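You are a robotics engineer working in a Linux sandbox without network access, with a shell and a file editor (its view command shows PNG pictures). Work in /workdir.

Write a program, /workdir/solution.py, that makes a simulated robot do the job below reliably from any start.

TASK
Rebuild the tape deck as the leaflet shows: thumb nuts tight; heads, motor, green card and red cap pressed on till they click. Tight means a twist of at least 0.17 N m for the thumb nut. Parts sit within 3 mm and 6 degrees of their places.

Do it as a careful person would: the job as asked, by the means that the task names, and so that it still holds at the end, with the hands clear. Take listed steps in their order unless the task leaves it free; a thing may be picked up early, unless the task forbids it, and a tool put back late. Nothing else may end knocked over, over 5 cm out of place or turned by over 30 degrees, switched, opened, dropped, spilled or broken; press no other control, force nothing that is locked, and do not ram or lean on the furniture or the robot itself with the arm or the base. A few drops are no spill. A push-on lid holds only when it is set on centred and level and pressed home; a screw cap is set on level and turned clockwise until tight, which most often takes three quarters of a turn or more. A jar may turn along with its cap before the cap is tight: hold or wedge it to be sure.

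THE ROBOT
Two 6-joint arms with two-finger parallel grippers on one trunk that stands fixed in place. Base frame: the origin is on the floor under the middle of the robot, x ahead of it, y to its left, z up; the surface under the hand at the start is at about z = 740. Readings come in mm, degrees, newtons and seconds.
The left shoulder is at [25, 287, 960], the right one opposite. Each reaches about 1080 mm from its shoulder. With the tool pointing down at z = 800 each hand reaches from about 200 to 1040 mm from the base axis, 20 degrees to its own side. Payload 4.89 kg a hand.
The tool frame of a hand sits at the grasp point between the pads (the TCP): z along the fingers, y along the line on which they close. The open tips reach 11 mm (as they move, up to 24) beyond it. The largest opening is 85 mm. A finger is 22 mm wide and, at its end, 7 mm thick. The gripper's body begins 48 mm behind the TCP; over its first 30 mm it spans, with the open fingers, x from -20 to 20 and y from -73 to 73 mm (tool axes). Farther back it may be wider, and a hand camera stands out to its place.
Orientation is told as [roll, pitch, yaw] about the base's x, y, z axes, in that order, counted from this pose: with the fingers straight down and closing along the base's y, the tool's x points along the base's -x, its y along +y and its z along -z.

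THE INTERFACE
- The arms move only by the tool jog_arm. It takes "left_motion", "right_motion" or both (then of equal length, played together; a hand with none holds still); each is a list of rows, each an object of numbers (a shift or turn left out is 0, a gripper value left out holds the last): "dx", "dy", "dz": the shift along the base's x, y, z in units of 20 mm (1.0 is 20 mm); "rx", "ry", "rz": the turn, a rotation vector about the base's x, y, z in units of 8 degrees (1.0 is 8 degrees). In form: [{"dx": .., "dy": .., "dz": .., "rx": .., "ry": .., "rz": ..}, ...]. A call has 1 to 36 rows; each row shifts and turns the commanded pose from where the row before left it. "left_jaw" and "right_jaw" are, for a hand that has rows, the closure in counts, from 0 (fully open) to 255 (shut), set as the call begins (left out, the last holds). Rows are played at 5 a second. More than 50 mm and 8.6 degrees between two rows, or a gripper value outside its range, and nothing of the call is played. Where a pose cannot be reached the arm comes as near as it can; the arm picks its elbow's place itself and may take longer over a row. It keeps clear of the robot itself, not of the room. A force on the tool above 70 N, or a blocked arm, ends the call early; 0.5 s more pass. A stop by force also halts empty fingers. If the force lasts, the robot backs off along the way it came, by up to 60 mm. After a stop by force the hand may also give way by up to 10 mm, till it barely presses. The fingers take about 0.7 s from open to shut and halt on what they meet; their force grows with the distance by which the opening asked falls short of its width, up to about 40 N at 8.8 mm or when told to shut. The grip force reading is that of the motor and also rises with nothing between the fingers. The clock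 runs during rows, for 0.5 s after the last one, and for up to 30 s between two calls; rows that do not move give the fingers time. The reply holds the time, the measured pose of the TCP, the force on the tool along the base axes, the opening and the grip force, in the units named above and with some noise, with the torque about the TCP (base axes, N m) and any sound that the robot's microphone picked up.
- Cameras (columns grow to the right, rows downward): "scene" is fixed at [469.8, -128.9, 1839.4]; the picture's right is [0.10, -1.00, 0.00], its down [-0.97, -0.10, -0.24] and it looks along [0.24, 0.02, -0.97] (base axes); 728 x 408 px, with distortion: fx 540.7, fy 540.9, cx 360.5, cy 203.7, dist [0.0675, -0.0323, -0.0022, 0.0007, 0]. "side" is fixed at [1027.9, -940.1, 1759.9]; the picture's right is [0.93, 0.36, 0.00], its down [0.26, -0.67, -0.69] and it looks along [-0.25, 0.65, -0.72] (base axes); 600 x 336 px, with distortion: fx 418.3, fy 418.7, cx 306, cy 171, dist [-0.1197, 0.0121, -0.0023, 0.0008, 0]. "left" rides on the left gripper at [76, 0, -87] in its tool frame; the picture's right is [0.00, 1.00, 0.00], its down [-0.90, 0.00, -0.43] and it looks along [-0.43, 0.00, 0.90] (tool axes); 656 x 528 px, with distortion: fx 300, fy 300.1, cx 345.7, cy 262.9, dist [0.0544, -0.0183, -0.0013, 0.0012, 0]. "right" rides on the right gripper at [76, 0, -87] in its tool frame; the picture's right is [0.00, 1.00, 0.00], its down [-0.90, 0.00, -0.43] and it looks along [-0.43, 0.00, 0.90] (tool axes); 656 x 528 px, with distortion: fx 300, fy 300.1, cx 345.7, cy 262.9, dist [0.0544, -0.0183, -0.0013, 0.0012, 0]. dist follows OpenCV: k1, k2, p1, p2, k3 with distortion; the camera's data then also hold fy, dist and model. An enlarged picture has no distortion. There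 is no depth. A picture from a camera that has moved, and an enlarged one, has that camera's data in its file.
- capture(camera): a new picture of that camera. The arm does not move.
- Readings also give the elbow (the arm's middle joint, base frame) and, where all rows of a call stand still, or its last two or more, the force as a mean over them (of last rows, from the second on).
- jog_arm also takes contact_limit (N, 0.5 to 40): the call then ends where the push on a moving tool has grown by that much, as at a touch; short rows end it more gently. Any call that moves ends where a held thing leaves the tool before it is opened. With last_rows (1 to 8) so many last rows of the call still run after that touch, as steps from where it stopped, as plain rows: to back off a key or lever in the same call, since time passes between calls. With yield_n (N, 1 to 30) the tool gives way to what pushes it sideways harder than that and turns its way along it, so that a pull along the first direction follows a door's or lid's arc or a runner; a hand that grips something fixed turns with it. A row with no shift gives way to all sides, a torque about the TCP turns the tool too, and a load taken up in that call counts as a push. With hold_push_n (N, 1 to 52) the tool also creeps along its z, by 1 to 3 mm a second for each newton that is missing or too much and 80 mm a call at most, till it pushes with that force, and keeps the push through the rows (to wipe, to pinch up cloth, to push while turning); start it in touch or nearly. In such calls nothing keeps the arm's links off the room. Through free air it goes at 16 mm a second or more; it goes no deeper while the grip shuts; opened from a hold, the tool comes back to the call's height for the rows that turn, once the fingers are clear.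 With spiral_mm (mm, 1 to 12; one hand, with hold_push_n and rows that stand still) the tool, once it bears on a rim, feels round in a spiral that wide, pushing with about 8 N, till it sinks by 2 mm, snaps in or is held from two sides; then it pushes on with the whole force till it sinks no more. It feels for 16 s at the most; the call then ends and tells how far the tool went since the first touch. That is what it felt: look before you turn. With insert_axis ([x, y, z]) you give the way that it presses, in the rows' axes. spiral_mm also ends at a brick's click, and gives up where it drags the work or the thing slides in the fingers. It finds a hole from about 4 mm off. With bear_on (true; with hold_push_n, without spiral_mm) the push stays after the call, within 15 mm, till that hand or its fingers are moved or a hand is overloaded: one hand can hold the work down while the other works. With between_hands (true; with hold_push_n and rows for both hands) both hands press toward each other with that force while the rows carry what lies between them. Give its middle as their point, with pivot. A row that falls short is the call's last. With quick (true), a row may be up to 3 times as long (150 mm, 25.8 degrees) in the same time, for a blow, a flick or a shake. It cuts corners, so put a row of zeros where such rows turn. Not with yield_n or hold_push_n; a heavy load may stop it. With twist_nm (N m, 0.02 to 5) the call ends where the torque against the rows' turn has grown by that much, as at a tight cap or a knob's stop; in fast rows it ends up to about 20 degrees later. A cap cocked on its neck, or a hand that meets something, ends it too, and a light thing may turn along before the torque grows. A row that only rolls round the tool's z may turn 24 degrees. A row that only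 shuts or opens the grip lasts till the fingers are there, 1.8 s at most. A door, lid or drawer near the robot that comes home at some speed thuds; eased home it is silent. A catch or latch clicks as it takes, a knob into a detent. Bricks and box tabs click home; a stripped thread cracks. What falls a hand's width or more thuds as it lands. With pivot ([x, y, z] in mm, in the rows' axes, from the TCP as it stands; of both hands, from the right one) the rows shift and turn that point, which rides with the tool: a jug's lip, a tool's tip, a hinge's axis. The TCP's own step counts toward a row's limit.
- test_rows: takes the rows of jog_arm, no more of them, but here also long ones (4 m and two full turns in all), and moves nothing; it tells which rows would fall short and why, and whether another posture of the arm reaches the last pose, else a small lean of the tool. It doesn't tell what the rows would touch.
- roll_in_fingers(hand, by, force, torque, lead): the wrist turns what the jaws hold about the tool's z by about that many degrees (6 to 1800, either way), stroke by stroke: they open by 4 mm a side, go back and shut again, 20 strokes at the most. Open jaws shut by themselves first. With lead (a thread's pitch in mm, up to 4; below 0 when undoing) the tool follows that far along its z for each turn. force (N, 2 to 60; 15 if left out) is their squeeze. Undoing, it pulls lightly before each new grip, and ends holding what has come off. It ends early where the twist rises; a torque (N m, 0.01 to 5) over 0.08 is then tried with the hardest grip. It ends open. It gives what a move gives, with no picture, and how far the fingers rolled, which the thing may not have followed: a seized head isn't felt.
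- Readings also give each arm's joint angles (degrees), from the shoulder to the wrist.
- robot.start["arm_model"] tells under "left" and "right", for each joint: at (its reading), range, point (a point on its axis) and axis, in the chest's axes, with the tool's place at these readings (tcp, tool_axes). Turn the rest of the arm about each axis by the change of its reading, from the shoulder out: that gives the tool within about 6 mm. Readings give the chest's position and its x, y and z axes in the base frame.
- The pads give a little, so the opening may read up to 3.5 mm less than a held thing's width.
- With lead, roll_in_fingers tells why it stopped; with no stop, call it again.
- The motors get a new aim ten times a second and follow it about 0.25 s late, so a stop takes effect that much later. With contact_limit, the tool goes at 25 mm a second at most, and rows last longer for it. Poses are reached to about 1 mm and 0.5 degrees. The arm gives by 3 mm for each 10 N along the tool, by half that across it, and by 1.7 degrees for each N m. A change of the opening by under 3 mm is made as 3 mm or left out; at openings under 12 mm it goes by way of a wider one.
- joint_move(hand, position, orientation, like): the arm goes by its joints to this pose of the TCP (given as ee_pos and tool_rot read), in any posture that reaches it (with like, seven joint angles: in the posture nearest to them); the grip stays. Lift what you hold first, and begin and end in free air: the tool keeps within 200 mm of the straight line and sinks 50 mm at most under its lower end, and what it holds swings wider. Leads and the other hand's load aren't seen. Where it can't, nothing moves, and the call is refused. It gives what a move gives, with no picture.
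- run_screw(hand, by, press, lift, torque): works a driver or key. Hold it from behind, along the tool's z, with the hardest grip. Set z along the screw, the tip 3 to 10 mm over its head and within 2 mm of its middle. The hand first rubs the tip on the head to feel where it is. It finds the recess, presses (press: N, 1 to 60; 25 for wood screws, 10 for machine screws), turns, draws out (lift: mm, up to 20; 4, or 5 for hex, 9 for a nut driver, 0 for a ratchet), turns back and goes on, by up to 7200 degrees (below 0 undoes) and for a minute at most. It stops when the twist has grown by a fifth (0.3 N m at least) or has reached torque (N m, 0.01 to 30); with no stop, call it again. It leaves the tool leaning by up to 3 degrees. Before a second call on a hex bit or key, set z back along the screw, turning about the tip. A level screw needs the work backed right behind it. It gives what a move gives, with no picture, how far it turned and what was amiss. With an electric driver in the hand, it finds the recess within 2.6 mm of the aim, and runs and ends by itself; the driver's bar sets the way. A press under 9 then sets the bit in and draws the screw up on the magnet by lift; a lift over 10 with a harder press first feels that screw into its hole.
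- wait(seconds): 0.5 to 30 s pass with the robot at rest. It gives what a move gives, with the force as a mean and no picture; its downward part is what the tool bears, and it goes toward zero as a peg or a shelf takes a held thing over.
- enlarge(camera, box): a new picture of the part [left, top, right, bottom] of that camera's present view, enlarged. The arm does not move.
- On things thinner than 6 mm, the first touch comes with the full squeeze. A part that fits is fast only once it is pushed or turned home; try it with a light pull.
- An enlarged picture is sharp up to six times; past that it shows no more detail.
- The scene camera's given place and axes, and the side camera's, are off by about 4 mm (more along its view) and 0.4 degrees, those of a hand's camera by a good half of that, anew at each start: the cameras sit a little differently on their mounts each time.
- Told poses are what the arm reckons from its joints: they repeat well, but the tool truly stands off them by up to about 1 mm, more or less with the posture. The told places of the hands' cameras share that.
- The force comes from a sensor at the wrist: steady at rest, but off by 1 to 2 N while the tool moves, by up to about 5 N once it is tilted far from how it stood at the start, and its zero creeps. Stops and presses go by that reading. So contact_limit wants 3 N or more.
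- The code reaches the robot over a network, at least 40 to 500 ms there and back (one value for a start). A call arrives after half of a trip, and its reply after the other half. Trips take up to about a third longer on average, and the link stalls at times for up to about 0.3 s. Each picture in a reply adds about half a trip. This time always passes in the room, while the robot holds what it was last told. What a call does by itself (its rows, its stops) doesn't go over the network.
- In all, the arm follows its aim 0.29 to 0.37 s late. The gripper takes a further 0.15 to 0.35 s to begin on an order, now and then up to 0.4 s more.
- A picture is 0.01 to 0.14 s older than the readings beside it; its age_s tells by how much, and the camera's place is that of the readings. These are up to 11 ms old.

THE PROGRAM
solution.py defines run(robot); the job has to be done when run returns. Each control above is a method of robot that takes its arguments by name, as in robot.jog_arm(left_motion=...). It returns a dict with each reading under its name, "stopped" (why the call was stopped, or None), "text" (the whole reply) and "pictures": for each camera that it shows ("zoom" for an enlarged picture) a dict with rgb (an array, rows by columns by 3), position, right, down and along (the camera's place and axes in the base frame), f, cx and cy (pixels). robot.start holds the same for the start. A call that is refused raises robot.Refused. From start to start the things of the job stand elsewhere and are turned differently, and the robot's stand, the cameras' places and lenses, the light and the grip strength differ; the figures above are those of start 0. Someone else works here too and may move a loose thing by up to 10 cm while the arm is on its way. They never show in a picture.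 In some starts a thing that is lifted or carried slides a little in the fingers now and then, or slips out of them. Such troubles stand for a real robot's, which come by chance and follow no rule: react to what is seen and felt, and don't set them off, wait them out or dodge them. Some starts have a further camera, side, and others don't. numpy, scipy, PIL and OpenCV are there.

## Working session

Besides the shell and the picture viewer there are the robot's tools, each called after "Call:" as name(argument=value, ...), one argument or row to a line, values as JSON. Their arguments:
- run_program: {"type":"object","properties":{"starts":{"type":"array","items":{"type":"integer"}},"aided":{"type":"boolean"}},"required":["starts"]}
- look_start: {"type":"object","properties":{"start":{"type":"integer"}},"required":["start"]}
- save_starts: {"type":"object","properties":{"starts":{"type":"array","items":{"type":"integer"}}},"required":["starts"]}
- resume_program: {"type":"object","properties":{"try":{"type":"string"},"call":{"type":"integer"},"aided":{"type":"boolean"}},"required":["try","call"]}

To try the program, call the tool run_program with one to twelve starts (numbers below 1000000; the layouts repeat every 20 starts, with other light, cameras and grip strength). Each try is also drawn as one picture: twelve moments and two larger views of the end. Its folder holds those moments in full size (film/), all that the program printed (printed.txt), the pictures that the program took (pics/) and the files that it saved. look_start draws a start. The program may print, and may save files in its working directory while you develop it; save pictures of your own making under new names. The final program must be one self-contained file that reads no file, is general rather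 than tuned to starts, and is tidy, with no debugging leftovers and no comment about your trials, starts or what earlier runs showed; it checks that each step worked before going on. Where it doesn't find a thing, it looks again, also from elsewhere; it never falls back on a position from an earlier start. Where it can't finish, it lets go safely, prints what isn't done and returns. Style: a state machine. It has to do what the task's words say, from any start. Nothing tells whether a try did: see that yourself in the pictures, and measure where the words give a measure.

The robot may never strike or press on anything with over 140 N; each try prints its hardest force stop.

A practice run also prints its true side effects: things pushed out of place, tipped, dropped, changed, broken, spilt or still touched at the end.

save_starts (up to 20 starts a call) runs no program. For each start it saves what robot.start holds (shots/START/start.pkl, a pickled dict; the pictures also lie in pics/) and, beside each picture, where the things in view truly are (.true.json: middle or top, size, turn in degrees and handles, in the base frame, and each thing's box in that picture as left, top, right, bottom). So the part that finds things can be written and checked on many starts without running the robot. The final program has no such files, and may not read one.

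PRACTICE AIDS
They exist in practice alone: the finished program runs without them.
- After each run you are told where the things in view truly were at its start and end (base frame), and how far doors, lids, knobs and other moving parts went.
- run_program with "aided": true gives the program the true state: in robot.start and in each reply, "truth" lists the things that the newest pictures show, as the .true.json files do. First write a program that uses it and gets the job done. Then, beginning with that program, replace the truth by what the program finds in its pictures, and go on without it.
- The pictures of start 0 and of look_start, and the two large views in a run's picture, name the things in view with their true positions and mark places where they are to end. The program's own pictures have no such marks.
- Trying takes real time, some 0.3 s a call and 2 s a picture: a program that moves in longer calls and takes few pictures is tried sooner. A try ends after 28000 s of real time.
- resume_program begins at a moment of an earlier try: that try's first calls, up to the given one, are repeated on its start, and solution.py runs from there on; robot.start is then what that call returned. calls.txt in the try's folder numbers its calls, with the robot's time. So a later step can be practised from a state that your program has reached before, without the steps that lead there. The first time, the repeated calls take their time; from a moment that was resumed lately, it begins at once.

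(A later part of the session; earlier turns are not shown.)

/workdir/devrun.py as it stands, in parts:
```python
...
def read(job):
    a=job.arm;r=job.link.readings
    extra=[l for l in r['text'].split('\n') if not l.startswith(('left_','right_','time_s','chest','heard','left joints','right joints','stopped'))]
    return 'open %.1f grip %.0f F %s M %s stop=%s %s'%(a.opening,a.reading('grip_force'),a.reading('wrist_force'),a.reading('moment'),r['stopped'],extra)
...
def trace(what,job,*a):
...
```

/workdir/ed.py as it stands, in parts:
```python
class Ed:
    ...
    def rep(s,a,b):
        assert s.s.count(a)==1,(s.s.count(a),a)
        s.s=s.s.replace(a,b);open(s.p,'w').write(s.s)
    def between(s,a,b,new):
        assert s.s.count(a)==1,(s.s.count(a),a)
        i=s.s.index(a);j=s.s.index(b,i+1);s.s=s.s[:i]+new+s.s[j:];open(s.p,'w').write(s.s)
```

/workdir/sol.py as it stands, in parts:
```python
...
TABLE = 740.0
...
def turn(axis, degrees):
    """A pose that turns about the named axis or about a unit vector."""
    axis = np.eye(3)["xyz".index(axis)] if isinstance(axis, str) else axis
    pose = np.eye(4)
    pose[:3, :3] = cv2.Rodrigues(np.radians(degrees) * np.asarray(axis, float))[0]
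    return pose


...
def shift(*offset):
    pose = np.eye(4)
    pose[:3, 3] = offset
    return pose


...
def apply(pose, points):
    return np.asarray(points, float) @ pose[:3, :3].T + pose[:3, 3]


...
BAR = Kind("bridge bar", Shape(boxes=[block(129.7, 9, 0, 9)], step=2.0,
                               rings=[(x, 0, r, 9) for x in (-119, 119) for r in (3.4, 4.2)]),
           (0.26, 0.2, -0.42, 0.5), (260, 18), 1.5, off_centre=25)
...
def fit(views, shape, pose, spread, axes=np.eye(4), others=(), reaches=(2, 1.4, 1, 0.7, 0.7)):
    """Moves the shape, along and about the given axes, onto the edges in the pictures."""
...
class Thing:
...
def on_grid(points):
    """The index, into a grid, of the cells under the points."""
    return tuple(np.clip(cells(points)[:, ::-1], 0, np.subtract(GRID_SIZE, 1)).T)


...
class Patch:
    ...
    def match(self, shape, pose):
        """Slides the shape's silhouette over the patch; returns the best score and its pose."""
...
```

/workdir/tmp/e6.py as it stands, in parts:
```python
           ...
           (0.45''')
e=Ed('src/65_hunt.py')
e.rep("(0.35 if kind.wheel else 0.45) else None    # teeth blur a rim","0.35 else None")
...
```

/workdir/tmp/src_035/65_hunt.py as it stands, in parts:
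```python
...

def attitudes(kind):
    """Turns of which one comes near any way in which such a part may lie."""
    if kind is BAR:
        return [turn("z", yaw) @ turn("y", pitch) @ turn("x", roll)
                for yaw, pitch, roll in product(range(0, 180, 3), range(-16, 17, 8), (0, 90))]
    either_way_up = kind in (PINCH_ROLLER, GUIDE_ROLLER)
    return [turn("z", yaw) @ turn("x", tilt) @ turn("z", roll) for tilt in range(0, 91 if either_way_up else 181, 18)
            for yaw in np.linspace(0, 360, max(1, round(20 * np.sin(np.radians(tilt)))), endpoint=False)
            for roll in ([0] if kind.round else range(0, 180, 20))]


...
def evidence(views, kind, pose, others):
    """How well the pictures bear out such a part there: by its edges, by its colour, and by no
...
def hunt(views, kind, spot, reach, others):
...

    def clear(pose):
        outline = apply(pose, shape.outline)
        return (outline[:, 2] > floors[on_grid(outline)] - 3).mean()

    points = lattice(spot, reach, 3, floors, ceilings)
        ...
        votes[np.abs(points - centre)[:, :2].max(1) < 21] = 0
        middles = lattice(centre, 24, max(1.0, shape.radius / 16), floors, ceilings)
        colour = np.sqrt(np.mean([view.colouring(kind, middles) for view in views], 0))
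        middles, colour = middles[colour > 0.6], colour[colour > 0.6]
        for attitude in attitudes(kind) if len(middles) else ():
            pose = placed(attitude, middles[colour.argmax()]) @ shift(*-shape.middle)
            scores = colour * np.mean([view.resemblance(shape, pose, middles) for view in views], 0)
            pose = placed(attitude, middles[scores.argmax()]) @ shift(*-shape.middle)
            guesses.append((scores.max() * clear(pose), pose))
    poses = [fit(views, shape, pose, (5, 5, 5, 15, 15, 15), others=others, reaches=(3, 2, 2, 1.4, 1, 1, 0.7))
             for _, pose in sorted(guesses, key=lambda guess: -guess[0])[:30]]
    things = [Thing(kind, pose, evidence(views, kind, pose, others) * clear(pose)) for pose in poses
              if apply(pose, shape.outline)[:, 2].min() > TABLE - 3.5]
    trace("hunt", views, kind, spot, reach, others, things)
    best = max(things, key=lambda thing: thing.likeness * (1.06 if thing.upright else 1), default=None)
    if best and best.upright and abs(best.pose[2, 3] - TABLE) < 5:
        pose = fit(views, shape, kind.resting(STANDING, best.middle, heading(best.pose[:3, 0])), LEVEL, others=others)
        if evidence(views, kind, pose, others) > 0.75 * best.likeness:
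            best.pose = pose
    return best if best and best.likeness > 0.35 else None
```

```bash
cd /workdir && python mont.py tmp/m.jpg 3 560 runs/038_start118/dbg/23[678]_hunt.jpg runs/038_start116/dbg/21[89]_hunt.jpg runs/038_start116/dbg/220_hunt.jpg; cat tmp/lv.py tmp/t_hunt.py; cat src/30_vision.py
```

```text
import sys,pickle;sys.path.insert(0,'/workdir')
import numpy as np,cv2,sol,dbg
from sol import *
np.set_printoptions(precision=2,suppress=True,linewidth=200)
K={k.name:k for k in KINDS}
def lv(run,n):
    d=pickle.load(open('/workdir/runs/%s/views/%03d.pkl'%(run,n),'rb'))
    if 'hue' not in d:
        try:
            i=int(np.argmin([np.abs(m-d['mount']).sum() for m in d['state']['mounts']]));d['hue']=table_hue(cv2.imread('/workdir/runs/%s/pics/000_%s.png'%(run,HANDS[i]))[...,::-1])
        except Exception: d['hue']=np.array([-.24,-.26])
    v=View(d['pic'],d['tool'],d['mount'],d['opening'],d['hue']);v.opening=d['opening'];return v,d
def diff(a,b): return np.r_[b[:3,3]-a[:3,3],rotation_between(a,b)]
"""offline hunts: python3 tmp/t_hunt.py run[:n,n] ...   (n = first picture number)"""
import sys,glob,time,os;sys.path.insert(0,'/workdir/tmp')
from lv import *
import devrun,sol
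class J: arms=[]
got=[]
sol.trace=lambda what,*a: got.append(a[-1])
ims=[]
for arg in sys.argv[1:]:
  run,_,sel=arg.partition(':')
  ns=[int(f[-7:-4]) for f in sorted(glob.glob('/workdir/runs/%s/views/*.pkl'%run)) if pickle.load(open(f,'rb')).get('what')=='wide']
  for i in range(0,len(ns),3):
    if sel and str(ns[i]) not in sel.split(','): continue
    vd=[lv(run,n) for n in ns[i:i+3]];vs=[v for v,d in vd];d=vd[0][1];j=J();devrun.restore(j,d['state']);sc=j.scene;kind=K[d['kind']]
    oth=sc.fixtures()+placements(t for t in sc.loose if t.likeness>.6 or t.kind is kind);t0=time.time()
    t=hunt(vs,kind,d['spot'],d.get('reach',130),oth);things=sorted(got[-1],key=lambda q:-q.likeness);seen=[]
    for q in things:
        if all(np.linalg.norm(q.middle-r.middle)>3 or q.pose[:3,2]@r.pose[:3,2]<.95 for r in seen): seen.append(q)
    print(run[-2:],ns[i],kind.name,'%.0fs'%(time.time()-t0),' | '.join('%s %s %.2f'%(q.middle.round(),q.pose[:3,2],q.likeness) for q in seen[:2]),'standing' if t and t.standing else '',flush=True)
    if t and os.environ.get('PLAN'):
        from reach import arms
        A=arms(0);sc.loose=[q for q in sc.loose if distance(q.middle,t.middle)>15];st=j.todo[0];q=Thing(kind,t.pose,1)
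        for n in range(4):
            t0=time.time();p=Planner(sc,A,q,st).plan()
            if not p or p.mounts: print('     ','ok' if p else 'NONE');break
            print('     ','%s %.1f w%.0f %s>%s %.0fs'%(p.arm.name[0],p.cost,p.width,devrun.T(p.pick),devrun.T(p.put),time.time()-t0));q.pose=p.put@inverse(p.pick)@q.pose

    if t:
        row=[]
        for v in vs:
            im=dbg.overlay(v,[(kind.shape,t.pose)],oth,scale=2);c=v.project(t.middle)[0]*2;w=int(2*2.6*kind.shape.radius*v.per_mm(t.middle));row.append(cv2.resize(cv2.getRectSubPix(im,(w,w),tuple(c)),(200,200)))
        ims.append(np.vstack(row))
if ims: cv2.imwrite('/workdir/tmp/o.png',np.hstack(ims))

# ---------------------------------------------------------------- seeing

def disc(radius):
    return cv2.getStructuringElement(cv2.MORPH_ELLIPSE, (2 * int(radius) + 1,) * 2)


def tints_of(rgb):
    """Each pixel's log red / green, log blue / green and log green."""
    red, green, blue = cv2.split(np.log(cv2.GaussianBlur(np.float32(rgb), (0, 0), 1.2) + 6))
    return np.dstack([red - green, blue - green, green])


def table_hue(rgb):
    """The first two tints of the table, which is the greenest large thing in a picture."""
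    hues = tints_of(rgb)[4::8, 4::8, :2].reshape(-1, 2)
    sums = hues.sum(1)
    return np.median(hues[np.abs(sums - np.percentile(sums, 10)) < 0.08], 0)


def fingertip(opening):
    """How far the tips reach beyond the TCP."""
    return float(np.interp(opening, [0, 18, 31, 45, 58, 72, 85],
                           [23.4, 23.2, 22.6, 21.0, 18.7, 14.9, 10.2]))


def gripper_boxes(opening):
    """The fingers, their links and the palm, in the tool's frame."""
    tip, gap = fingertip(opening), opening / 2
    boxes = [(-20, 20, -45, 45, -95, -48)]
    for half, y0, y1, z0, z1 in ((11, gap, gap + 7, tip - 37.5, tip),
                                 (9, gap + 7, gap + 13.5, tip - 40, tip - 5.5),
                                 (19, gap, gap + 34, tip - 62, tip - 38),
                                 (19, min(gap, 20), 76, -95, tip - 62)):
        boxes += [(-half, half, y0, y1, z0, z1), (-half, half, -y1, -y0, z0, z1)]
    return boxes


class View:
    """An enlarged picture from a hand's camera, with the hand as it stood."""

    def __init__(self, picture, tool, mount, opening, hue):
        self.rgb = np.asarray(picture["rgb"])
        self.hue = hue
        self.size = np.array(self.rgb.shape[1::-1])
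        self.focal = picture["f"]
        self.centre = np.array([picture["cx"], picture["cy"]])
        self.tool = tool
        self.gripper = Shape(boxes=gripper_boxes(opening), step=20.0)
        self._tinted = {}
        self.mount_on(mount)

    def mount_on(self, mount):
        self.camera = self.tool @ mount
        self.eye = self.camera[:3, 3]
        self._responses = {}

    def project(self, points):
        """Pixels of points in the base frame, and their depths."""
        local = (points - self.eye) @ self.camera[:3, :3]
        depth = np.maximum(local[..., 2], 1e-3)
        return local[..., :2] / depth[..., None] * self.focal + self.centre, depth

    def ray(self, pixel):
        return self.camera[:3, :3] @ np.append((pixel - self.centre) / self.focal, 1.0)

    def inside(self, pixels, border=3):
        return ((pixels > border) & (pixels < self.size - 1 - border)).all(-1)

    def unblocked(self, points, others=()):
        """Which points neither the gripper nor the other (shape, pose) pairs hide."""
        free = np.ones(len(points), bool)
        for shape, pose in ((self.gripper, self.tool), *others):
            back = inverse(pose)
            free &= ~shape.hides(apply(back, points), apply(back, self.eye), 0.6)
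        return free

    def per_mm(self, point):
        """Pixels to the millimetre at the point."""
        return self.focal / float(self.project(point)[1])

    @cached_property
    def image(self):
        """The picture smoothed, with its grain evened out between dark and bright."""
        return cv2.GaussianBlur(np.sqrt(np.float32(self.rgb) + 4), (0, 0), 0.8)

    @cached_property
    def tints(self):
        """Each pixel's tints, less the table's there."""
        tints = tints_of(self.rgb)
        sample = tints[4::8, 4::8]
        table = (np.abs(sample[..., :2] - self.hue) < 0.1).all(2)
        usual = np.float32(np.median(sample[table], 0) if table.sum() > 80 else (*self.hue, 4.5))
        table = np.float32((np.abs(sample - usual) < (0.08, 0.08, 0.7)).all(2))
        light = (cv2.GaussianBlur(table * (sample[..., 2] - usual[2]), (0, 0), 7)
                 / (cv2.GaussianBlur(table, (0, 0), 7) + 0.02))
        tints[..., 2] -= cv2.resize(light, tuple(self.size))
        return tints - usual

    @cached_property
    def foreign(self):
        """The pixels that do not show the bare table, which looks less green in the shade."""
        shade = np.minimum(self.tints[..., 2], 0)
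        mask = np.hypot(self.tints[..., 0] + 0.1 * shade, self.tints[..., 1] + 0.04 * shade) > 0.11
        return cv2.morphologyEx(mask.astype(np.uint8), cv2.MORPH_CLOSE, disc(2)) > 0

    def tinted(self, tint):
        """The pixels that may show a thing of this tint; a dark thing may look any darker, and a
        bright one may be lost in glare."""
        if tint not in self._tinted:
            red, blue = np.abs(tint[:2])
            hue = np.hypot(tint[0] - 0.27, tint[1] - 0.16)
            room = np.array([0.07 + 0.2 * red, 0.08 + 0.25 * blue, 0.3 + 1.5 * hue])
            darker = np.array([0, 0, 5.0 * (tint[2] < -0.6)])
            mask = cv2.inRange(self.tints, tuple(tint - room - darker), tuple(tint + room)) > 0
            self._tinted[tint] = mask | (self.rgb[..., 0] > 232) if tint[2] > 0.05 else mask
        return self._tinted[tint]

    def coloured_like(self, kind):
        """A picture whose mean over such a part, whichever way up it lies, is about 1."""
        return sum(np.float32(self.tinted(colour[:3])) / colour[3] for colour in (kind.colour, kind.underside) if colour)

    def silhouette(self, *placements, grow=0):
        """The pixels that the (shape, pose) pairs cover."""
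        mask = np.zeros(self.size[::-1], np.uint8)
        for shape, pose in placements:
            for solid in shape.solids:
                pixels, depth = self.project(apply(pose, solid))
                if (depth > 5).sum() > 2:
                    cv2.fillConvexPoly(mask, cv2.convexHull(pixels[depth > 5].round().astype(np.int32)), 1)
        return (cv2.dilate(mask, disc(grow)) if grow else mask) > 0

    def edges(self, shape, pose, others=()):
        """The shape's edge points in sight: places, pixels, normals in the picture, depths."""
        points, tangents = shape.edges(apply(inverse(pose), self.eye))
        points, ahead = apply(pose, points), apply(pose, points + 0.1 * tangents)
        pixels, depth = self.project(points)
        along = self.project(ahead)[0] - pixels
        length = np.linalg.norm(along, axis=1) + 1e-9
        keep = self.inside(pixels) & (length * depth > 0.03 * self.focal)
        keep[keep] = self.unblocked(points[keep], others)
        normals = np.c_[-along[:, 1], along[:, 0]] / length[:, None]
        return points[keep], pixels[keep], normals[keep], depth[keep]

    def nearest_edges(self, pixels, normals, reach):
        """Along each normal, the offset and the contrast of the likeliest edge within reach."""
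        offsets = np.arange(-reach - 2, reach + 3.0)
        tangents = np.c_[-normals[:, 1], normals[:, 0]]
        profile = 0
        for aside in (-1.5, 0.0, 1.5):
            at = (pixels + aside * tangents)[:, None] + offsets[:, None] * normals[:, None]
            profile = profile + cv2.remap(self.image, at.astype(np.float32), None, cv2.INTER_LINEAR,
                                          borderMode=cv2.BORDER_REPLICATE) / 3
        slope = np.linalg.norm(profile[:, 2:] - profile[:, :-2], axis=2)
        offsets, inner = offsets[2:-2], slope[:, 1:-1]
        peaks = inner * ((inner >= slope[:, 2:]) & (inner > slope[:, :-2]))
        best = (np.sqrt(peaks) * np.exp(-0.5 * (offsets / (0.6 * reach)) ** 2)).argmax(1)
        row = np.arange(len(best))
        before, top, after = (slope[row, best + i] for i in range(3))
        fine = 0.5 * (before - after) / np.minimum(before - 2 * top + after, -1e-6)
        return offsets[best] + np.clip(fine, -0.5, 0.5), peaks[row, best]

    def responses(self, scale):
        """For eight directions, how much each pixel of the scaled picture looks like an edge."""
        if scale not in self._responses:
            small = cv2.resize(self.image, None, fx=scale, fy=scale, interpolation=cv2.INTER_AREA)
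            dx, dy = (cv2.Sobel(small, -1, *order, scale=0.25) for order in ((1, 0), (0, 1)))
            slopes = [np.linalg.norm(dx * np.cos(angle) + dy * np.sin(angle), axis=2)
                      for angle in np.arange(8) * np.pi / 8]
            clear = [np.maximum(slopes[i] - slopes[(i + 4) % 8] - 0.1, 0) for i in range(8)]
            self._responses[scale] = np.array([cv2.GaussianBlur(c / (c + 0.6), (0, 0), 0.8)
                                               for c in clear])
        return self._responses[scale]

    def resemblance(self, shape, pose, middles):
        """How well the picture's edges suit the shape when it is shifted to each of these middles."""
        middle = apply(pose, shape.middle)
        _, pixels, normals, _ = self.edges(shape, pose)
        if len(pixels) < 12:
            return np.zeros(len(middles))
        scale = min(1.0, round(14 / shape.radius / self.per_mm(middle), 1) + 0.1)
        responses, every = self.responses(scale), len(pixels) // 100 + 1
        shifts = np.round((self.project(middles)[0] - self.project(middle)[0]) * scale).astype(int)
        low, high = shifts.min(0), shifts.max(0)
        columns, rows = (np.clip(np.round((pixels[::every, axis, None] + 0.5) * scale - 0.5).astype(int)
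                                 + np.arange(low[axis], high[axis] + 1), 0, responses.shape[2 - axis] - 1)
                         for axis in (0, 1))
        sectors = np.round(np.arctan2(normals[::every, 1], normals[::every, 0]) * 8 / np.pi).astype(int) % 8
        scores = responses[sectors[:, None, None], rows[:, :, None], columns[:, None]].mean(0)
        return scores[shifts[:, 1] - low[1], shifts[:, 0] - low[0]]

    def colouring(self, kind, middles):
        """How well the colours round each of these points suit such a part, from 0 to 1."""
        pixels = self.project(middles)[0]
        width = int(min(kind.shape.radius, 25) * self.per_mm(middles.mean(0))) + 1
        share = cv2.blur(self.coloured_like(kind), (width, width))
        columns, rows = np.clip(pixels, 0, self.size - 1).astype(int).T
        return np.minimum(share[rows, columns], 1) * self.inside(pixels)


def edge_equations(view, shape, pose, reach, others):
    """For each edge point that has a match: its place, the direction in which a move shows in
    the picture, how far the match lies that way (mm) and a weight."""
    points, pixels, normals, depth = view.edges(shape, pose, others)
    if not len(points):
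        return points, points, depth, depth
    per_mm = view.focal / depth
    offsets, contrast = view.nearest_edges(pixels, normals, max(3, int(reach * np.median(per_mm))))
    inward = -((pixels - view.centre) * normals).sum(1) / view.focal
    directions = np.c_[normals, inward] @ view.camera[:3, :3].T
    return points, directions, offsets / per_mm, np.clip((contrast - 0.2) / 0.6, 0, 1)


def twist_rows(points, directions, frame):
    """How a shift and a turn, along and about the frame's axes, show at the edge points."""
    arms = np.radians(np.cross(points - frame[:3, 3], directions))
    return np.c_[directions @ frame[:3, :3], arms @ frame[:3, :3]]


def twisted(frame, twist):
    """The move, in the base frame, that a shift and a turn in the given frame amount to."""
    return frame @ placed(spin(twist[3:]), twist[:3]) @ inverse(frame)


def solve_robustly(rows, errors, weights, reach, spread, gone):
    """The step that best meets the edges; spread tells how far from its start each value may go."""
    stiffness = (1.0 / np.maximum(spread, 1e-4)) ** 2
    step = np.zeros(len(stiffness))
    for _ in range(6):
        trust = weights / (1 + ((errors - rows @ step) / (0.3 * reach)) ** 2)
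        step = np.linalg.solve(rows.T @ (rows * trust[:, None]) + np.diag(stiffness),
                               rows.T @ (trust * errors) - stiffness * gone)
    return step


def fit(views, shape, pose, spread, axes=np.eye(4), others=(), reaches=(2, 1.4, 1, 0.7, 0.7)):
    """Moves the shape, along and about the given axes, onto the edges in the pictures."""
    gone = np.zeros(6)
    for reach in reaches:
        frame = placed(axes, apply(pose, shape.middle))
        matches = [edge_equations(view, shape, pose, reach, others) for view in views]
        points, directions, errors, weights = (np.concatenate(part) for part in zip(*matches))
        step = solve_robustly(twist_rows(points, directions, frame), errors, weights, reach,
                              np.array(spread, float), gone)
        gone += step
        pose = twisted(frame, step) @ pose
    return pose


def support(views, shape, pose, others=(), tolerance=0.5):
    """The share of the shape's edges in sight that the pictures bear out."""
    matches = [edge_equations(view, shape, pose, 2 * tolerance, others) for view in views]
    _, _, errors, weights = (np.concatenate(part) for part in zip(*matches))
    return float((weights * (np.abs(errors) < tolerance)).sum() / max(len(errors), 30))


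def locate_deck(view, deck):
    """The deck's pose as this one view shows it, if that is within some 15 mm of the given one."""
    poses = [fit([view], DECK, shift(x, y, 0) @ deck, (20, 20, 3, 1e-4, 1e-4, 2), reaches=(5, 3, 2, 1.4))
             for x, y in product((-9, 0, 9), repeat=2)]
    return max(poses, key=lambda pose: support([view], DECK, pose, tolerance=1.0))


def calibrate(views, mount, deck):
    """Finds how the camera truly sits on the hand, from pictures of the deck from all round. At
    first the edges are sought where each view by itself shows the deck."""
    spread = np.array([20, 20, 0.05, 0.02, 0.02, 5, 3, 3, 3, 0.3, 0.3, 0.3])
    gone, shown = np.zeros(12), [inverse(view.camera) @ locate_deck(view, deck) for view in views]
    for reach in (8, 3, 2, 1.4, 1, 0.7, 0.7):
        frame, equations = placed(np.eye(4), deck[:3, 3]), []
        for view, local in zip(views, shown):
            pose = view.camera @ local if reach > 2 else deck
            points, directions, errors, weights = edge_equations(view, DECK, pose, min(reach, 2), ())
            errors = errors + ((points - apply(deck @ inverse(pose), points)) * directions).sum(1)
            equations.append((np.c_[twist_rows(points, directions, frame),
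                                    -twist_rows(points, directions, view.camera)], errors, weights))
        step = solve_robustly(*(np.concatenate(part) for part in zip(*equations)), reach, spread, gone)
        gone += step
        deck = twisted(frame, step[:6]) @ deck
        mount = mount @ twisted(np.eye(4), step[6:])
        for view in views:
            view.mount_on(mount)
    return mount, deck
```

View /workdir/tmp/m.jpg

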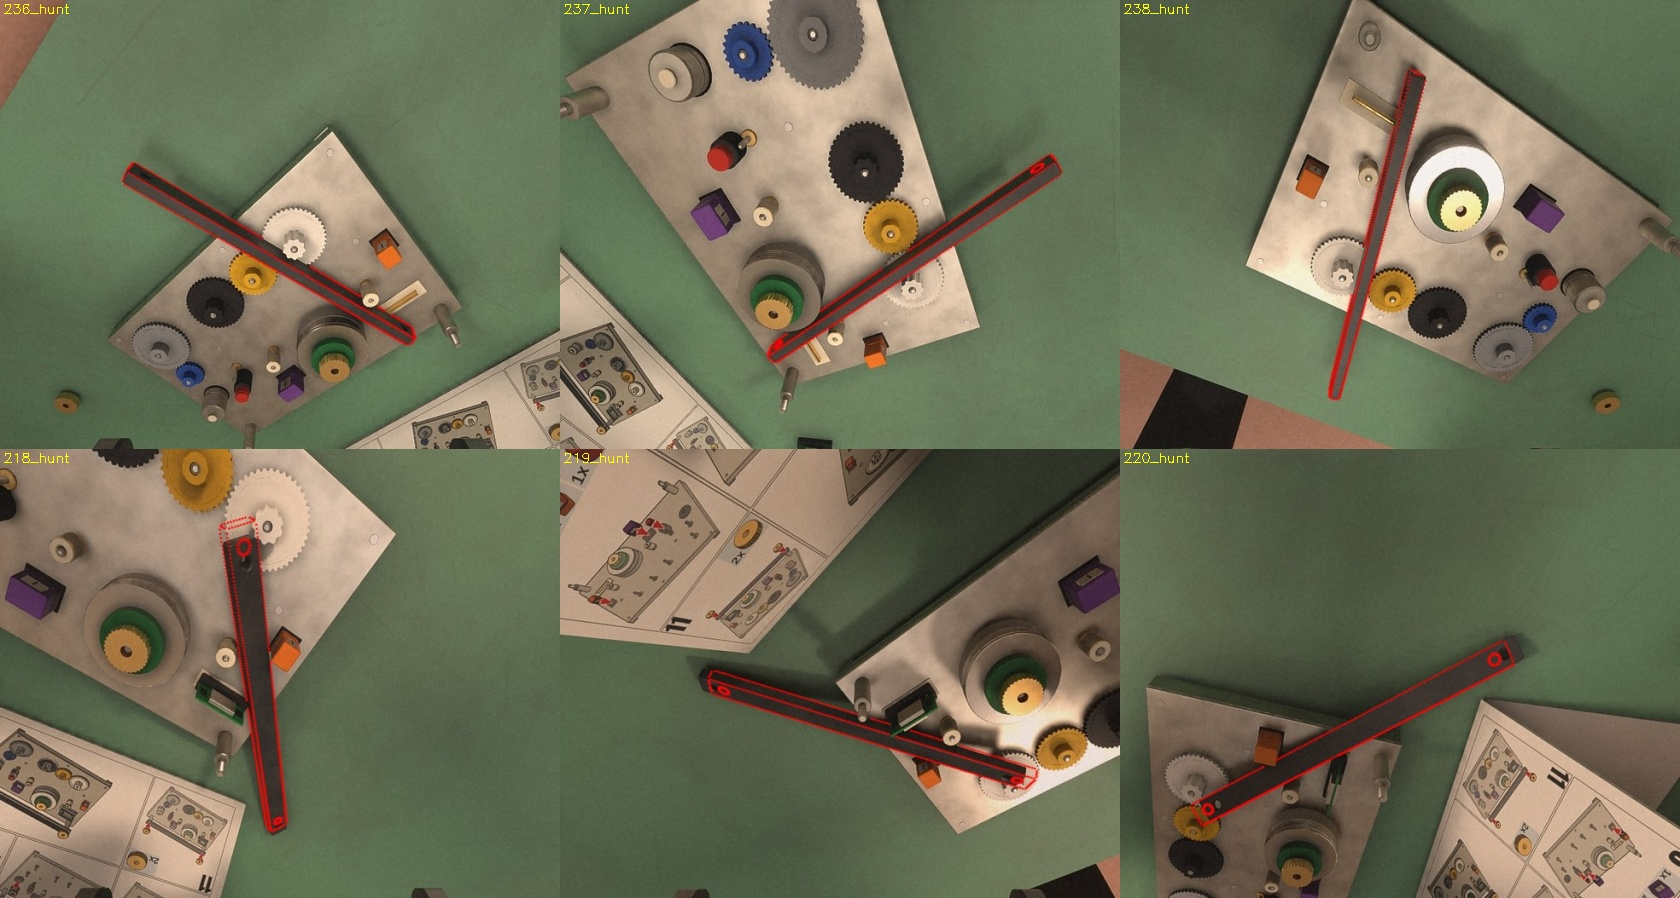

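```bash
cd /workdir && rm -rf tmp/src_038 && cp -r src tmp/src_038 && nproc && cat > tmp/list_bar.py <<'EOF'
import glob,pickle,re
for run in sorted(glob.glob('/workdir/runs/03[3-8]_*')):
    try: L=open(run+'/log.txt').read().split('\n')
    except Exception: continue
    cur=''
    for l in L:
        if l.startswith('=='): cur=l
        m=re.match(r'  #(\d+) hunt (.*)',l)
        if m and 'bridge bar' in cur: print(run.split('/')[-1],m.group(1),cur.split()[1],m.group(2).split('|')[0])
EOF
python tmp/list_bar.py > tmp/bar_hunts.txt; wc -l tmp/bar_hunts.txt; awk '{k=$1; if(c[k]++<9) print}' tmp/bar_hunts.txt; cat tmp/reach.py | head -30
```

```text
2
134 tmp/bar_hunts.txt
037_start118 200 search [587. -70. 778.] [-0.24 -0.12  0.96] 0.84 
037_start118 203 inspect [587. -70. 777.] [-0.25 -0.13  0.96] 0.86 
037_start118 207 search [581. -66. 776.] [-0.23 -0.1   0.97] 0.69 
037_start118 210 inspect [587. -70. 778.] [-0.23 -0.09  0.97] 0.81 
037_start118 214 search [600. -78. 780.] [-0.23 -0.1   0.97] 0.68 
037_start118 217 inspect [581. -66. 776.] [-0.22 -0.08  0.97] 0.72 
037_start118 222 inspect [ 757. -478.  744.] [0.   0.01 1.  ] 0.87 
038_start100 211 inspect [ 697. -162.  766.] [ 0.02 -0.23  0.97] 0.77 
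038_start100 216 inspect [ 800. -350.  744.] [-0.    0.02  1.  ] 0.83 
038_start100 221 inspect [ 770. -236.  744.] [-0.    0.04  1.  ] 0.71 
038_start100 226 search [ 727. -218.  749.] [-0.    0.3   0.96] 0.16 
038_start100 230 search [ 750. -225.  761.] [-0.01 -0.41  0.91] 0.34 
038_start100 234 search [ 791. -220.  758.] [-0.02 -1.    0.03] 0.40 
038_start100 237 inspect [ 778. -221.  748.] [-0.02 -1.    0.01] 0.77 
038_start100 240 inspect [ 792. -348.  748.] [-0.   -0.07  1.  ] 0.23 
038_start100 244 search [934.  10. 763.] [-0.42 -0.02  0.91] 0.09 
038_start102 186 search [627. -37. 772.] [-0.16  0.2   0.97] 0.58 
038_start102 189 inspect [631. -38. 773.] [-0.22  0.06  0.97] 0.81 
038_start102 194 inspect [ 651. -450.  744.] [0.01 0.02 1.  ] 0.84 
038_start102 199 inspect [ 753. -235.  744.] [-0.01  0.01  1.  ] 0.86 
038_start102 204 search [ 692. -202.  748.] [0.   0.12 0.99] 0.23 
038_start102 207 inspect [ 698. -204.  744.] [-0. -0.  1.] 0.25 
038_start102 211 search [ 685. -204.  745.] [0.   0.09 1.  ] 0.22 
038_start102 215 search [ 682. -208.  744.] [-0.01 -0.22  0.98] 0.29 
038_start102 219 search [882. -31. 778.] [ 0.98 -0.13  0.16] 0.15 
038_start105 188 inspect [ 548. -119.  745.] [ 0.01 -0.    1.  ] 0.89 
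038_start105 193 inspect [ 557. -121.  745.] [ 0.01 -0.    1.  ] 0.66 
038_start105 198 inspect [ 561. -114.  745.] [ 0.01 -0.    1.  ] 0.77 
038_start105 203 inspect [ 572. -118.  760.] [0.98 0.12 0.14] 0.27 
038_start105 207 search [ 573. -104.  745.] [-0.11 -0.01  0.99] 0.25 
038_start105 211 search [ 576. -120.  748.] [0.26 0.04 0.96] 0.28 
038_start105 215 search [909. -60. 773.] [-0.31  0.05  0.95] 0.20 
038_start105 219 search [909. -65. 769.] [ 0.99 -0.15  0.03] 0.23 
038_start105 223 search [ 583. -154.  761.] [0.06 0.01 1.  ] 0.26 
038_start107 211 search [583.  37. 772.] [0.14 0.99 0.02] 0.78 
038_start107 214 inspect [583.  37. 772.] [0.14 0.99 0.01] 0.85 
038_start107 218 search [582.  37. 773.] [ 0.14  0.99 -0.02] 0.69 
038_start107 221 inspect [583.  37. 773.] [0.14 0.99 0.02] 0.76 
038_start107 224 inspect [774. 302. 749.] [ 0.27 -0.96 -0.01] 0.74 
038_start107 227 inspect [772. 299. 743.] [-0.  0.  1.] 0.23 
038_start107 231 search [820.  31. 778.] [ 0.72 -0.67 -0.17] 0.09 
038_start107 235 search [924. -32. 793.] [ 0.99  0.15 -0.03] 0.12 
038_start107 239 search [ 921. -198.  774.] [-0.13 -0.1   0.99] 0.12 
038_start110 180 search [718. -22. 825.] [ 0. -0.  1.] 0.64 
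038_start110 183 inspect [730.  -4. 810.] [-0.1  -0.09  0.99] 0.39 
038_start110 188 inspect [740. 301. 744.] [-0.   -0.01  1.  ] 0.67 
038_start110 193 inspect [780. 201. 744.] [-0.    0.01  1.  ] 0.83 
038_start110 198 inspect [722. 167. 744.] [-0.  0.  1.] 0.88 
038_start113 192 search [663. -80. 808.] [0.09 0.29 0.95] 0.14 
038_start113 195 inspect [604. -48. 745.] [0.01 0.   1.  ] 0.83 
038_start113 200 inspect [854. -62. 761.] [ 0.27 -0.    0.96] 0.76 
038_start113 205 inspect [749. 275. 744.] [ 0.01 -0.02  1.  ] 0.81 
038_start113 210 inspect [749. 271. 745.] [ 0.01 -0.01  1.  ] 0.85 
038_start116 197 search [559. -64. 772.] [-0.18 -0.12  0.98] 0.86 
038_start116 200 inspect [558. -64. 772.] [-0.18 -0.1   0.98] 0.80 
038_start116 205 inspect [625. 226. 745.] [0.01 0.02 1.  ] 0.81 
038_start116 210 inspect [678.  95. 744.] [-0.01  0.01  1.  ] 0.86 
038_start116 215 search [695.  37. 762.] [-0.07  0.25  0.96] 0.46 
038_start116 218 inspect [688.  32. 771.] [-0.2   0.45  0.87] 0.70 
038_start116 222 search [729.  66. 757.] [-0.22  0.36  0.91] 0.36 
038_start116 225 inspect [699.  44. 763.] [0.13 0.11 0.99] 0.44 
038_start116 229 search [666.  13. 776.] [ 0.36 -0.16  0.92] 0.52 
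038_start118 228 inspect [498. -39. 745.] [ 0. -0.  1.] 0.87 
038_start118 233 search [604. -62. 779.] [ 0.26 -0.96 -0.04] 0.84 
038_start118 236 inspect [603. -62. 780.] [ 0.26 -0.96 -0.04] 0.87 
038_start118 240 search [576. -70. 780.] [ 0.27 -0.96 -0.04] 0.52 
038_start118 243 inspect [604. -63. 779.] [ 0.27 -0.96 -0.04] 0.85 
038_start118 247 inspect [604. -62. 780.] [ 0.26 -0.96 -0.04] 0.86 
038_start118 251 search [611. -60. 780.] [ 0.26 -0.96 -0.04] 0.78 
038_start118 254 inspect [604. -62. 779.] [ 0.26 -0.96 -0.04] 0.88 
038_start118 258 inspect [604. -62. 779.] [ 0.26 -0.96 -0.04] 0.87 
import sys,pickle,json,glob;sys.path.insert(0,'/workdir')
from sol import *
class R: pass
def arms(s):
    r=R();r.start=pickle.load(open(f'/workdir/shots/{s}/start.pkl','rb'));l=Link(r);return [Arm(l,h) for h in HANDS]
def truth(s):
    out={}
    for f in glob.glob(f'/workdir/shots/{s}/pics/*.true.json'):
        J=json.load(open(f));J=J['things'] if isinstance(J,dict) else J
        for t in J: out[(t['name'],tuple(t['centre']))]=t
    return list(out.values())
if __name__=='__main__':
  import sol;sol.LONGEST_STRETCH=816.9
  for s in range(20):
    A=arms(s);th=truth(s);c=[t for t in th if t['name']=='deck chassis'][0]
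    D=placed(turn('z',c['yaw']),(*c['centre'][:2],764))
    def L(p): return min(np.hypot(np.sqrt(distance(p,a.base)**2-134**2)-100,p[2]+242-960) for a in A)
    worst=max((L(apply(D,(*st.place[:2],st.place[2]+st.kind.hold+23))),L(apply(D,(*st.place[:2],max(70,st.pin_top+16)+st.kind.hold+23))),st.kind.name) for st in STEPS)
    far=[(t['name'][:8],t['tilt'],int(L([*t['centre'][:2],870]))) for t in th if L([*t['centre'][:2],870])>805]
    print(s,len(th),'place %.0f hover %.0f %s'%worst,far)
  a=A[0];print(a.posture(a.pose),a.reading('joint angles'),a.reading('elbow'));a=A[1];print(a.posture(a.pose),a.reading('joint angles'),a.reading('elbow'))
```

```bash
cd /workdir && python - <<'EOF'
from ed import Ed
e=Ed('src/65_hunt.py')
e.rep('''    def clear(pose):
        outline = apply(pose, shape.outline)
        return (outline[:, 2] > floors[on_grid(outline)] - 3).mean()
''','''    def clear(pose, slack=3.0):
        outline = apply(pose, shape.outline)
        return (outline[:, 2] > floors[on_grid(outline)] - slack).mean()

    def fitted(poses, *first_reaches):
        poses = [fit(views, shape, pose, (5, 5, 5, 15, 15, 15), others=others,
                     reaches=(*first_reaches, 3, 2, 2, 1.4, 1, 1, 0.7)) for pose in poses]
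        return [Thing(kind, pose, evidence(views, kind, pose, others) * clear(pose)) for pose in poses
                if apply(pose, shape.outline)[:, 2].min() > TABLE - 3.5]
''')
e.rep('''scores.max() * clear(pose), pose))''','''scores.max() * clear(pose, max(3.0, shape.radius / 12)), pose))''')
e.between('''    poses = [fit(views, shape, pose, (5, 5, 5, 15, 15, 15), others=others, reaches=(3, 2''','''    trace("hunt"''','''    guesses = [pose for _, pose in sorted(guesses, key=lambda guess: -guess[0])[:30]]
    things = fitted(guesses)
    if kind is BAR:     # it is so long that the guesses are coarse, and its sides look alike
        things += fitted(guesses, 12, 9, 6, 4)
        for moves in BAR_MOVES * 2:
            best = sorted(things, key=lambda thing: -thing.likeness)[:1]
            things += fitted([thing.pose @ move for thing in best for move in moves], 5)
''')
e.rep('''def attitudes(kind):''','''BAR_MOVES = ([shift(*BAR.shape.middle) @ turn("x", roll) @ shift(*-BAR.shape.middle) for roll in range(15, 180, 15)],
             [shift(along, 0, 0) for along in range(-60, 61, 6)])


def attitudes(kind):''')
EOF
cat ed.py; sed -n 1,200p src/65_hunt.py | tail -50; sh build.sh
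(python tmp/t_hunt.py 038_start100:226,230,234,240 038_start102:204,207,211,215 038_start105:193,203 > tmp/h1.txt 2>&1 &
python tmp/t_hunt.py 038_start107:227 038_start116:215,218,222,225,229 038_start110:180,183,188 038_start113:192 > tmp/h2.txt 2>&1; wait); cat tmp/h1.txt tmp/h2.txt
```

```text
class Ed:
    def __init__(s,p): s.p='/workdir/'+p;s.s=open(s.p).read()
    def rep(s,a,b):
        assert s.s.count(a)==1,(s.s.count(a),a)
        s.s=s.s.replace(a,b);open(s.p,'w').write(s.s)
    def between(s,a,b,new):
        assert s.s.count(a)==1,(s.s.count(a),a)
        i=s.s.index(a);j=s.s.index(b,i+1);s.s=s.s[:i]+new+s.s[j:];open(s.p,'w').write(s.s)
        colour, solid = (mask[body].sum() / max(body.sum(), 1) for mask in (view.coloured_like(kind), view.foreign))
        tolerance = max(0.5, 1.2 / view.per_mm(apply(pose, kind.shape.middle)))
        scores.append(np.sqrt(min(1.0, colour) * solid) * support([view], kind.shape, pose, others, tolerance))
    return float(np.mean(scores))


def hunt(views, kind, spot, reach, others):
    """The likeliest such part within reach of the spot, however it lies and whatever it lies on."""
    shape, guesses = kind.shape, []
    floors = cv2.morphologyEx(Space(others).heights, cv2.MORPH_OPEN, disc(4))
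    props = Space([(other, pose) for other, pose in others if other is not LEAFLET]).heights
    ceilings = cv2.dilate(props, np.ones((int(2 * shape.radius),) * 2)) + min(shape.radius, 30) + 3

    def clear(pose, slack=3.0):
        outline = apply(pose, shape.outline)
        return (outline[:, 2] > floors[on_grid(outline)] - slack).mean()

    def fitted(poses, *first_reaches):
        poses = [fit(views, shape, pose, (5, 5, 5, 15, 15, 15), others=others,
                     reaches=(*first_reaches, 3, 2, 2, 1.4, 1, 1, 0.7)) for pose in poses]
        return [Thing(kind, pose, evidence(views, kind, pose, others) * clear(pose)) for pose in poses
                if apply(pose, shape.outline)[:, 2].min() > TABLE - 3.5]

    points = lattice(spot, reach, 3, floors, ceilings)
    votes = np.mean([view.colouring(kind, points) for view in views], 0)
    while len(votes) and votes.max() > 0.4:
        centre = points[votes.argmax()]
        votes[np.abs(points - centre)[:, :2].max(1) < 21] = 0
        middles = lattice(centre, 24, max(1.0, shape.radius / 16), floors, ceilings)
        colour = np.sqrt(np.mean([view.colouring(kind, middles) for view in views], 0))
        middles, colour = middles[colour > 0.6], colour[colour > 0.6]
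        for attitude in attitudes(kind) if len(middles) else ():
            pose = placed(attitude, middles[colour.argmax()]) @ shift(*-shape.middle)
            scores = colour * np.mean([view.resemblance(shape, pose, middles) for view in views], 0)
            pose = placed(attitude, middles[scores.argmax()]) @ shift(*-shape.middle)
            guesses.append((scores.max() * clear(pose, max(3.0, shape.radius / 12)), pose))
    guesses = [pose for _, pose in sorted(guesses, key=lambda guess: -guess[0])[:30]]
    things = fitted(guesses)
    if kind is BAR:     # it is so long that the guesses are coarse, and its sides look alike
        things += fitted(guesses, 12, 9, 6, 4)
        for moves in BAR_MOVES * 2:
            best = sorted(things, key=lambda thing: -thing.likeness)[:1]
            things += fitted([thing.pose @ move for thing in best for move in moves], 5)
    trace("hunt", views, kind, spot, reach, others, things)
    best = max(things, key=lambda thing: thing.likeness * (1.06 if thing.upright else 1), default=None)
    if best and best.upright and abs(best.pose[2, 3] - TABLE) < 5:
        pose = fit(views, shape, kind.resting(STANDING, best.middle, heading(best.pose[:3, 0])), LEVEL, others=others)
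        if evidence(views, kind, pose, others) > 0.75 * best.likeness:
            best.pose = pose
    return best if best and best.likeness > 0.35 else None
00 226 bridge bar 41s [ 777. -222.  748.] [-0.02 -1.    0.04] 0.69 | [ 777. -222.  748.] [ 0.02  1.   -0.04] 0.68 
00 230 bridge bar 22s [ 778. -221.  749.] [ 0.02  1.   -0.  ] 0.77 | [ 750. -221.  749.] [ 0.02  1.   -0.  ] 0.77 
00 234 bridge bar 42s [ 777. -222.  746.] [-0.02 -1.   -0.  ] 0.60 | [ 777. -222.  746.] [0.02 1.   0.  ] 0.54 
00 240 bridge bar 16s [ 800. -350.  748.] [-0.01 -1.    0.  ] 0.71 | [ 800. -350.  748.] [ 0.01  1.   -0.01] 0.68 
02 204 bridge bar 34s [ 698. -204.  749.] [-0.05 -1.    0.02] 0.76 | [ 698. -204.  749.] [ 0.05  1.   -0.02] 0.76 
02 207 bridge bar 18s [ 698. -204.  749.] [ 0.05  1.   -0.01] 0.80 | [ 698. -204.  749.] [-0.05 -1.    0.01] 0.78 
02 211 bridge bar 19s [ 697. -204.  749.] [ 0.05  1.   -0.  ] 0.82 | [ 712. -204.  749.] [ 0.05  1.   -0.  ] 0.82 
02 215 bridge bar 58s [ 696. -204.  748.] [-0.04 -1.   -0.02] 0.71 | [ 696. -204.  748.] [0.04 1.   0.02] 0.65 
05 193 bridge bar 19s [ 556. -114.  746.] [-0.01  0.   -1.  ] 0.81 | [ 556. -108.  746.] [-0.01  0.   -1.  ] 0.78 
05 203 bridge bar 17s [ 575. -119.  749.] [ 0.99  0.1  -0.01] 0.73 | [ 575. -119.  749.] [-0.99 -0.1   0.01] 0.72 
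07 227 bridge bar 21s [775. 299. 749.] [ 0.27 -0.96 -0.01] 0.74 | [775. 299. 749.] [-0.27  0.96  0.01] 0.72 
16 215 bridge bar 67s [694.  37. 770.] [ 0.21 -0.46 -0.86] 0.77 | [694.  37. 770.] [-0.21  0.46  0.86] 0.76 
16 218 bridge bar 19s [694.  37. 769.] [ 0.2  -0.45 -0.87] 0.82 | [693.  37. 769.] [-0.21  0.45  0.87] 0.81 
16 222 bridge bar 21s [693.  37. 770.] [ 0.21 -0.46 -0.86] 0.81 | [693.  37. 770.] [-0.21  0.46  0.86] 0.79 
16 225 bridge bar 18s [694.  38. 769.] [ 0.21 -0.46 -0.86] 0.83 | [694.  38. 769.] [-0.21  0.46  0.86] 0.82 
16 229 bridge bar 45s [693.  37. 770.] [ 0.22 -0.47 -0.86] 0.86 | [686.  31. 771.] [ 0.22 -0.47 -0.86] 0.80 
10 180 bridge bar 68s [751.  16. 825.] [-0.01  0.01 -1.  ] 0.89 | [751.  16. 825.] [ 0.01 -0.01  1.  ] 0.86 
10 183 bridge bar 18s [750.  16. 825.] [-0.  0. -1.] 0.90 | [758.  25. 824.] [-0.01  0.01 -1.  ] 0.86 
10 188 bridge bar 18s [754. 301. 744.] [ 0.    0.01 -1.  ] 0.86 | [754. 301. 744.] [-0. -0.  1.] 0.82 standing
13 192 bridge bar 43s [641. -15. 784.] [-0.57 -0.39 -0.72] 0.27 | [643. -20. 786.] [-0.57 -0.39 -0.72] 0.27 
```

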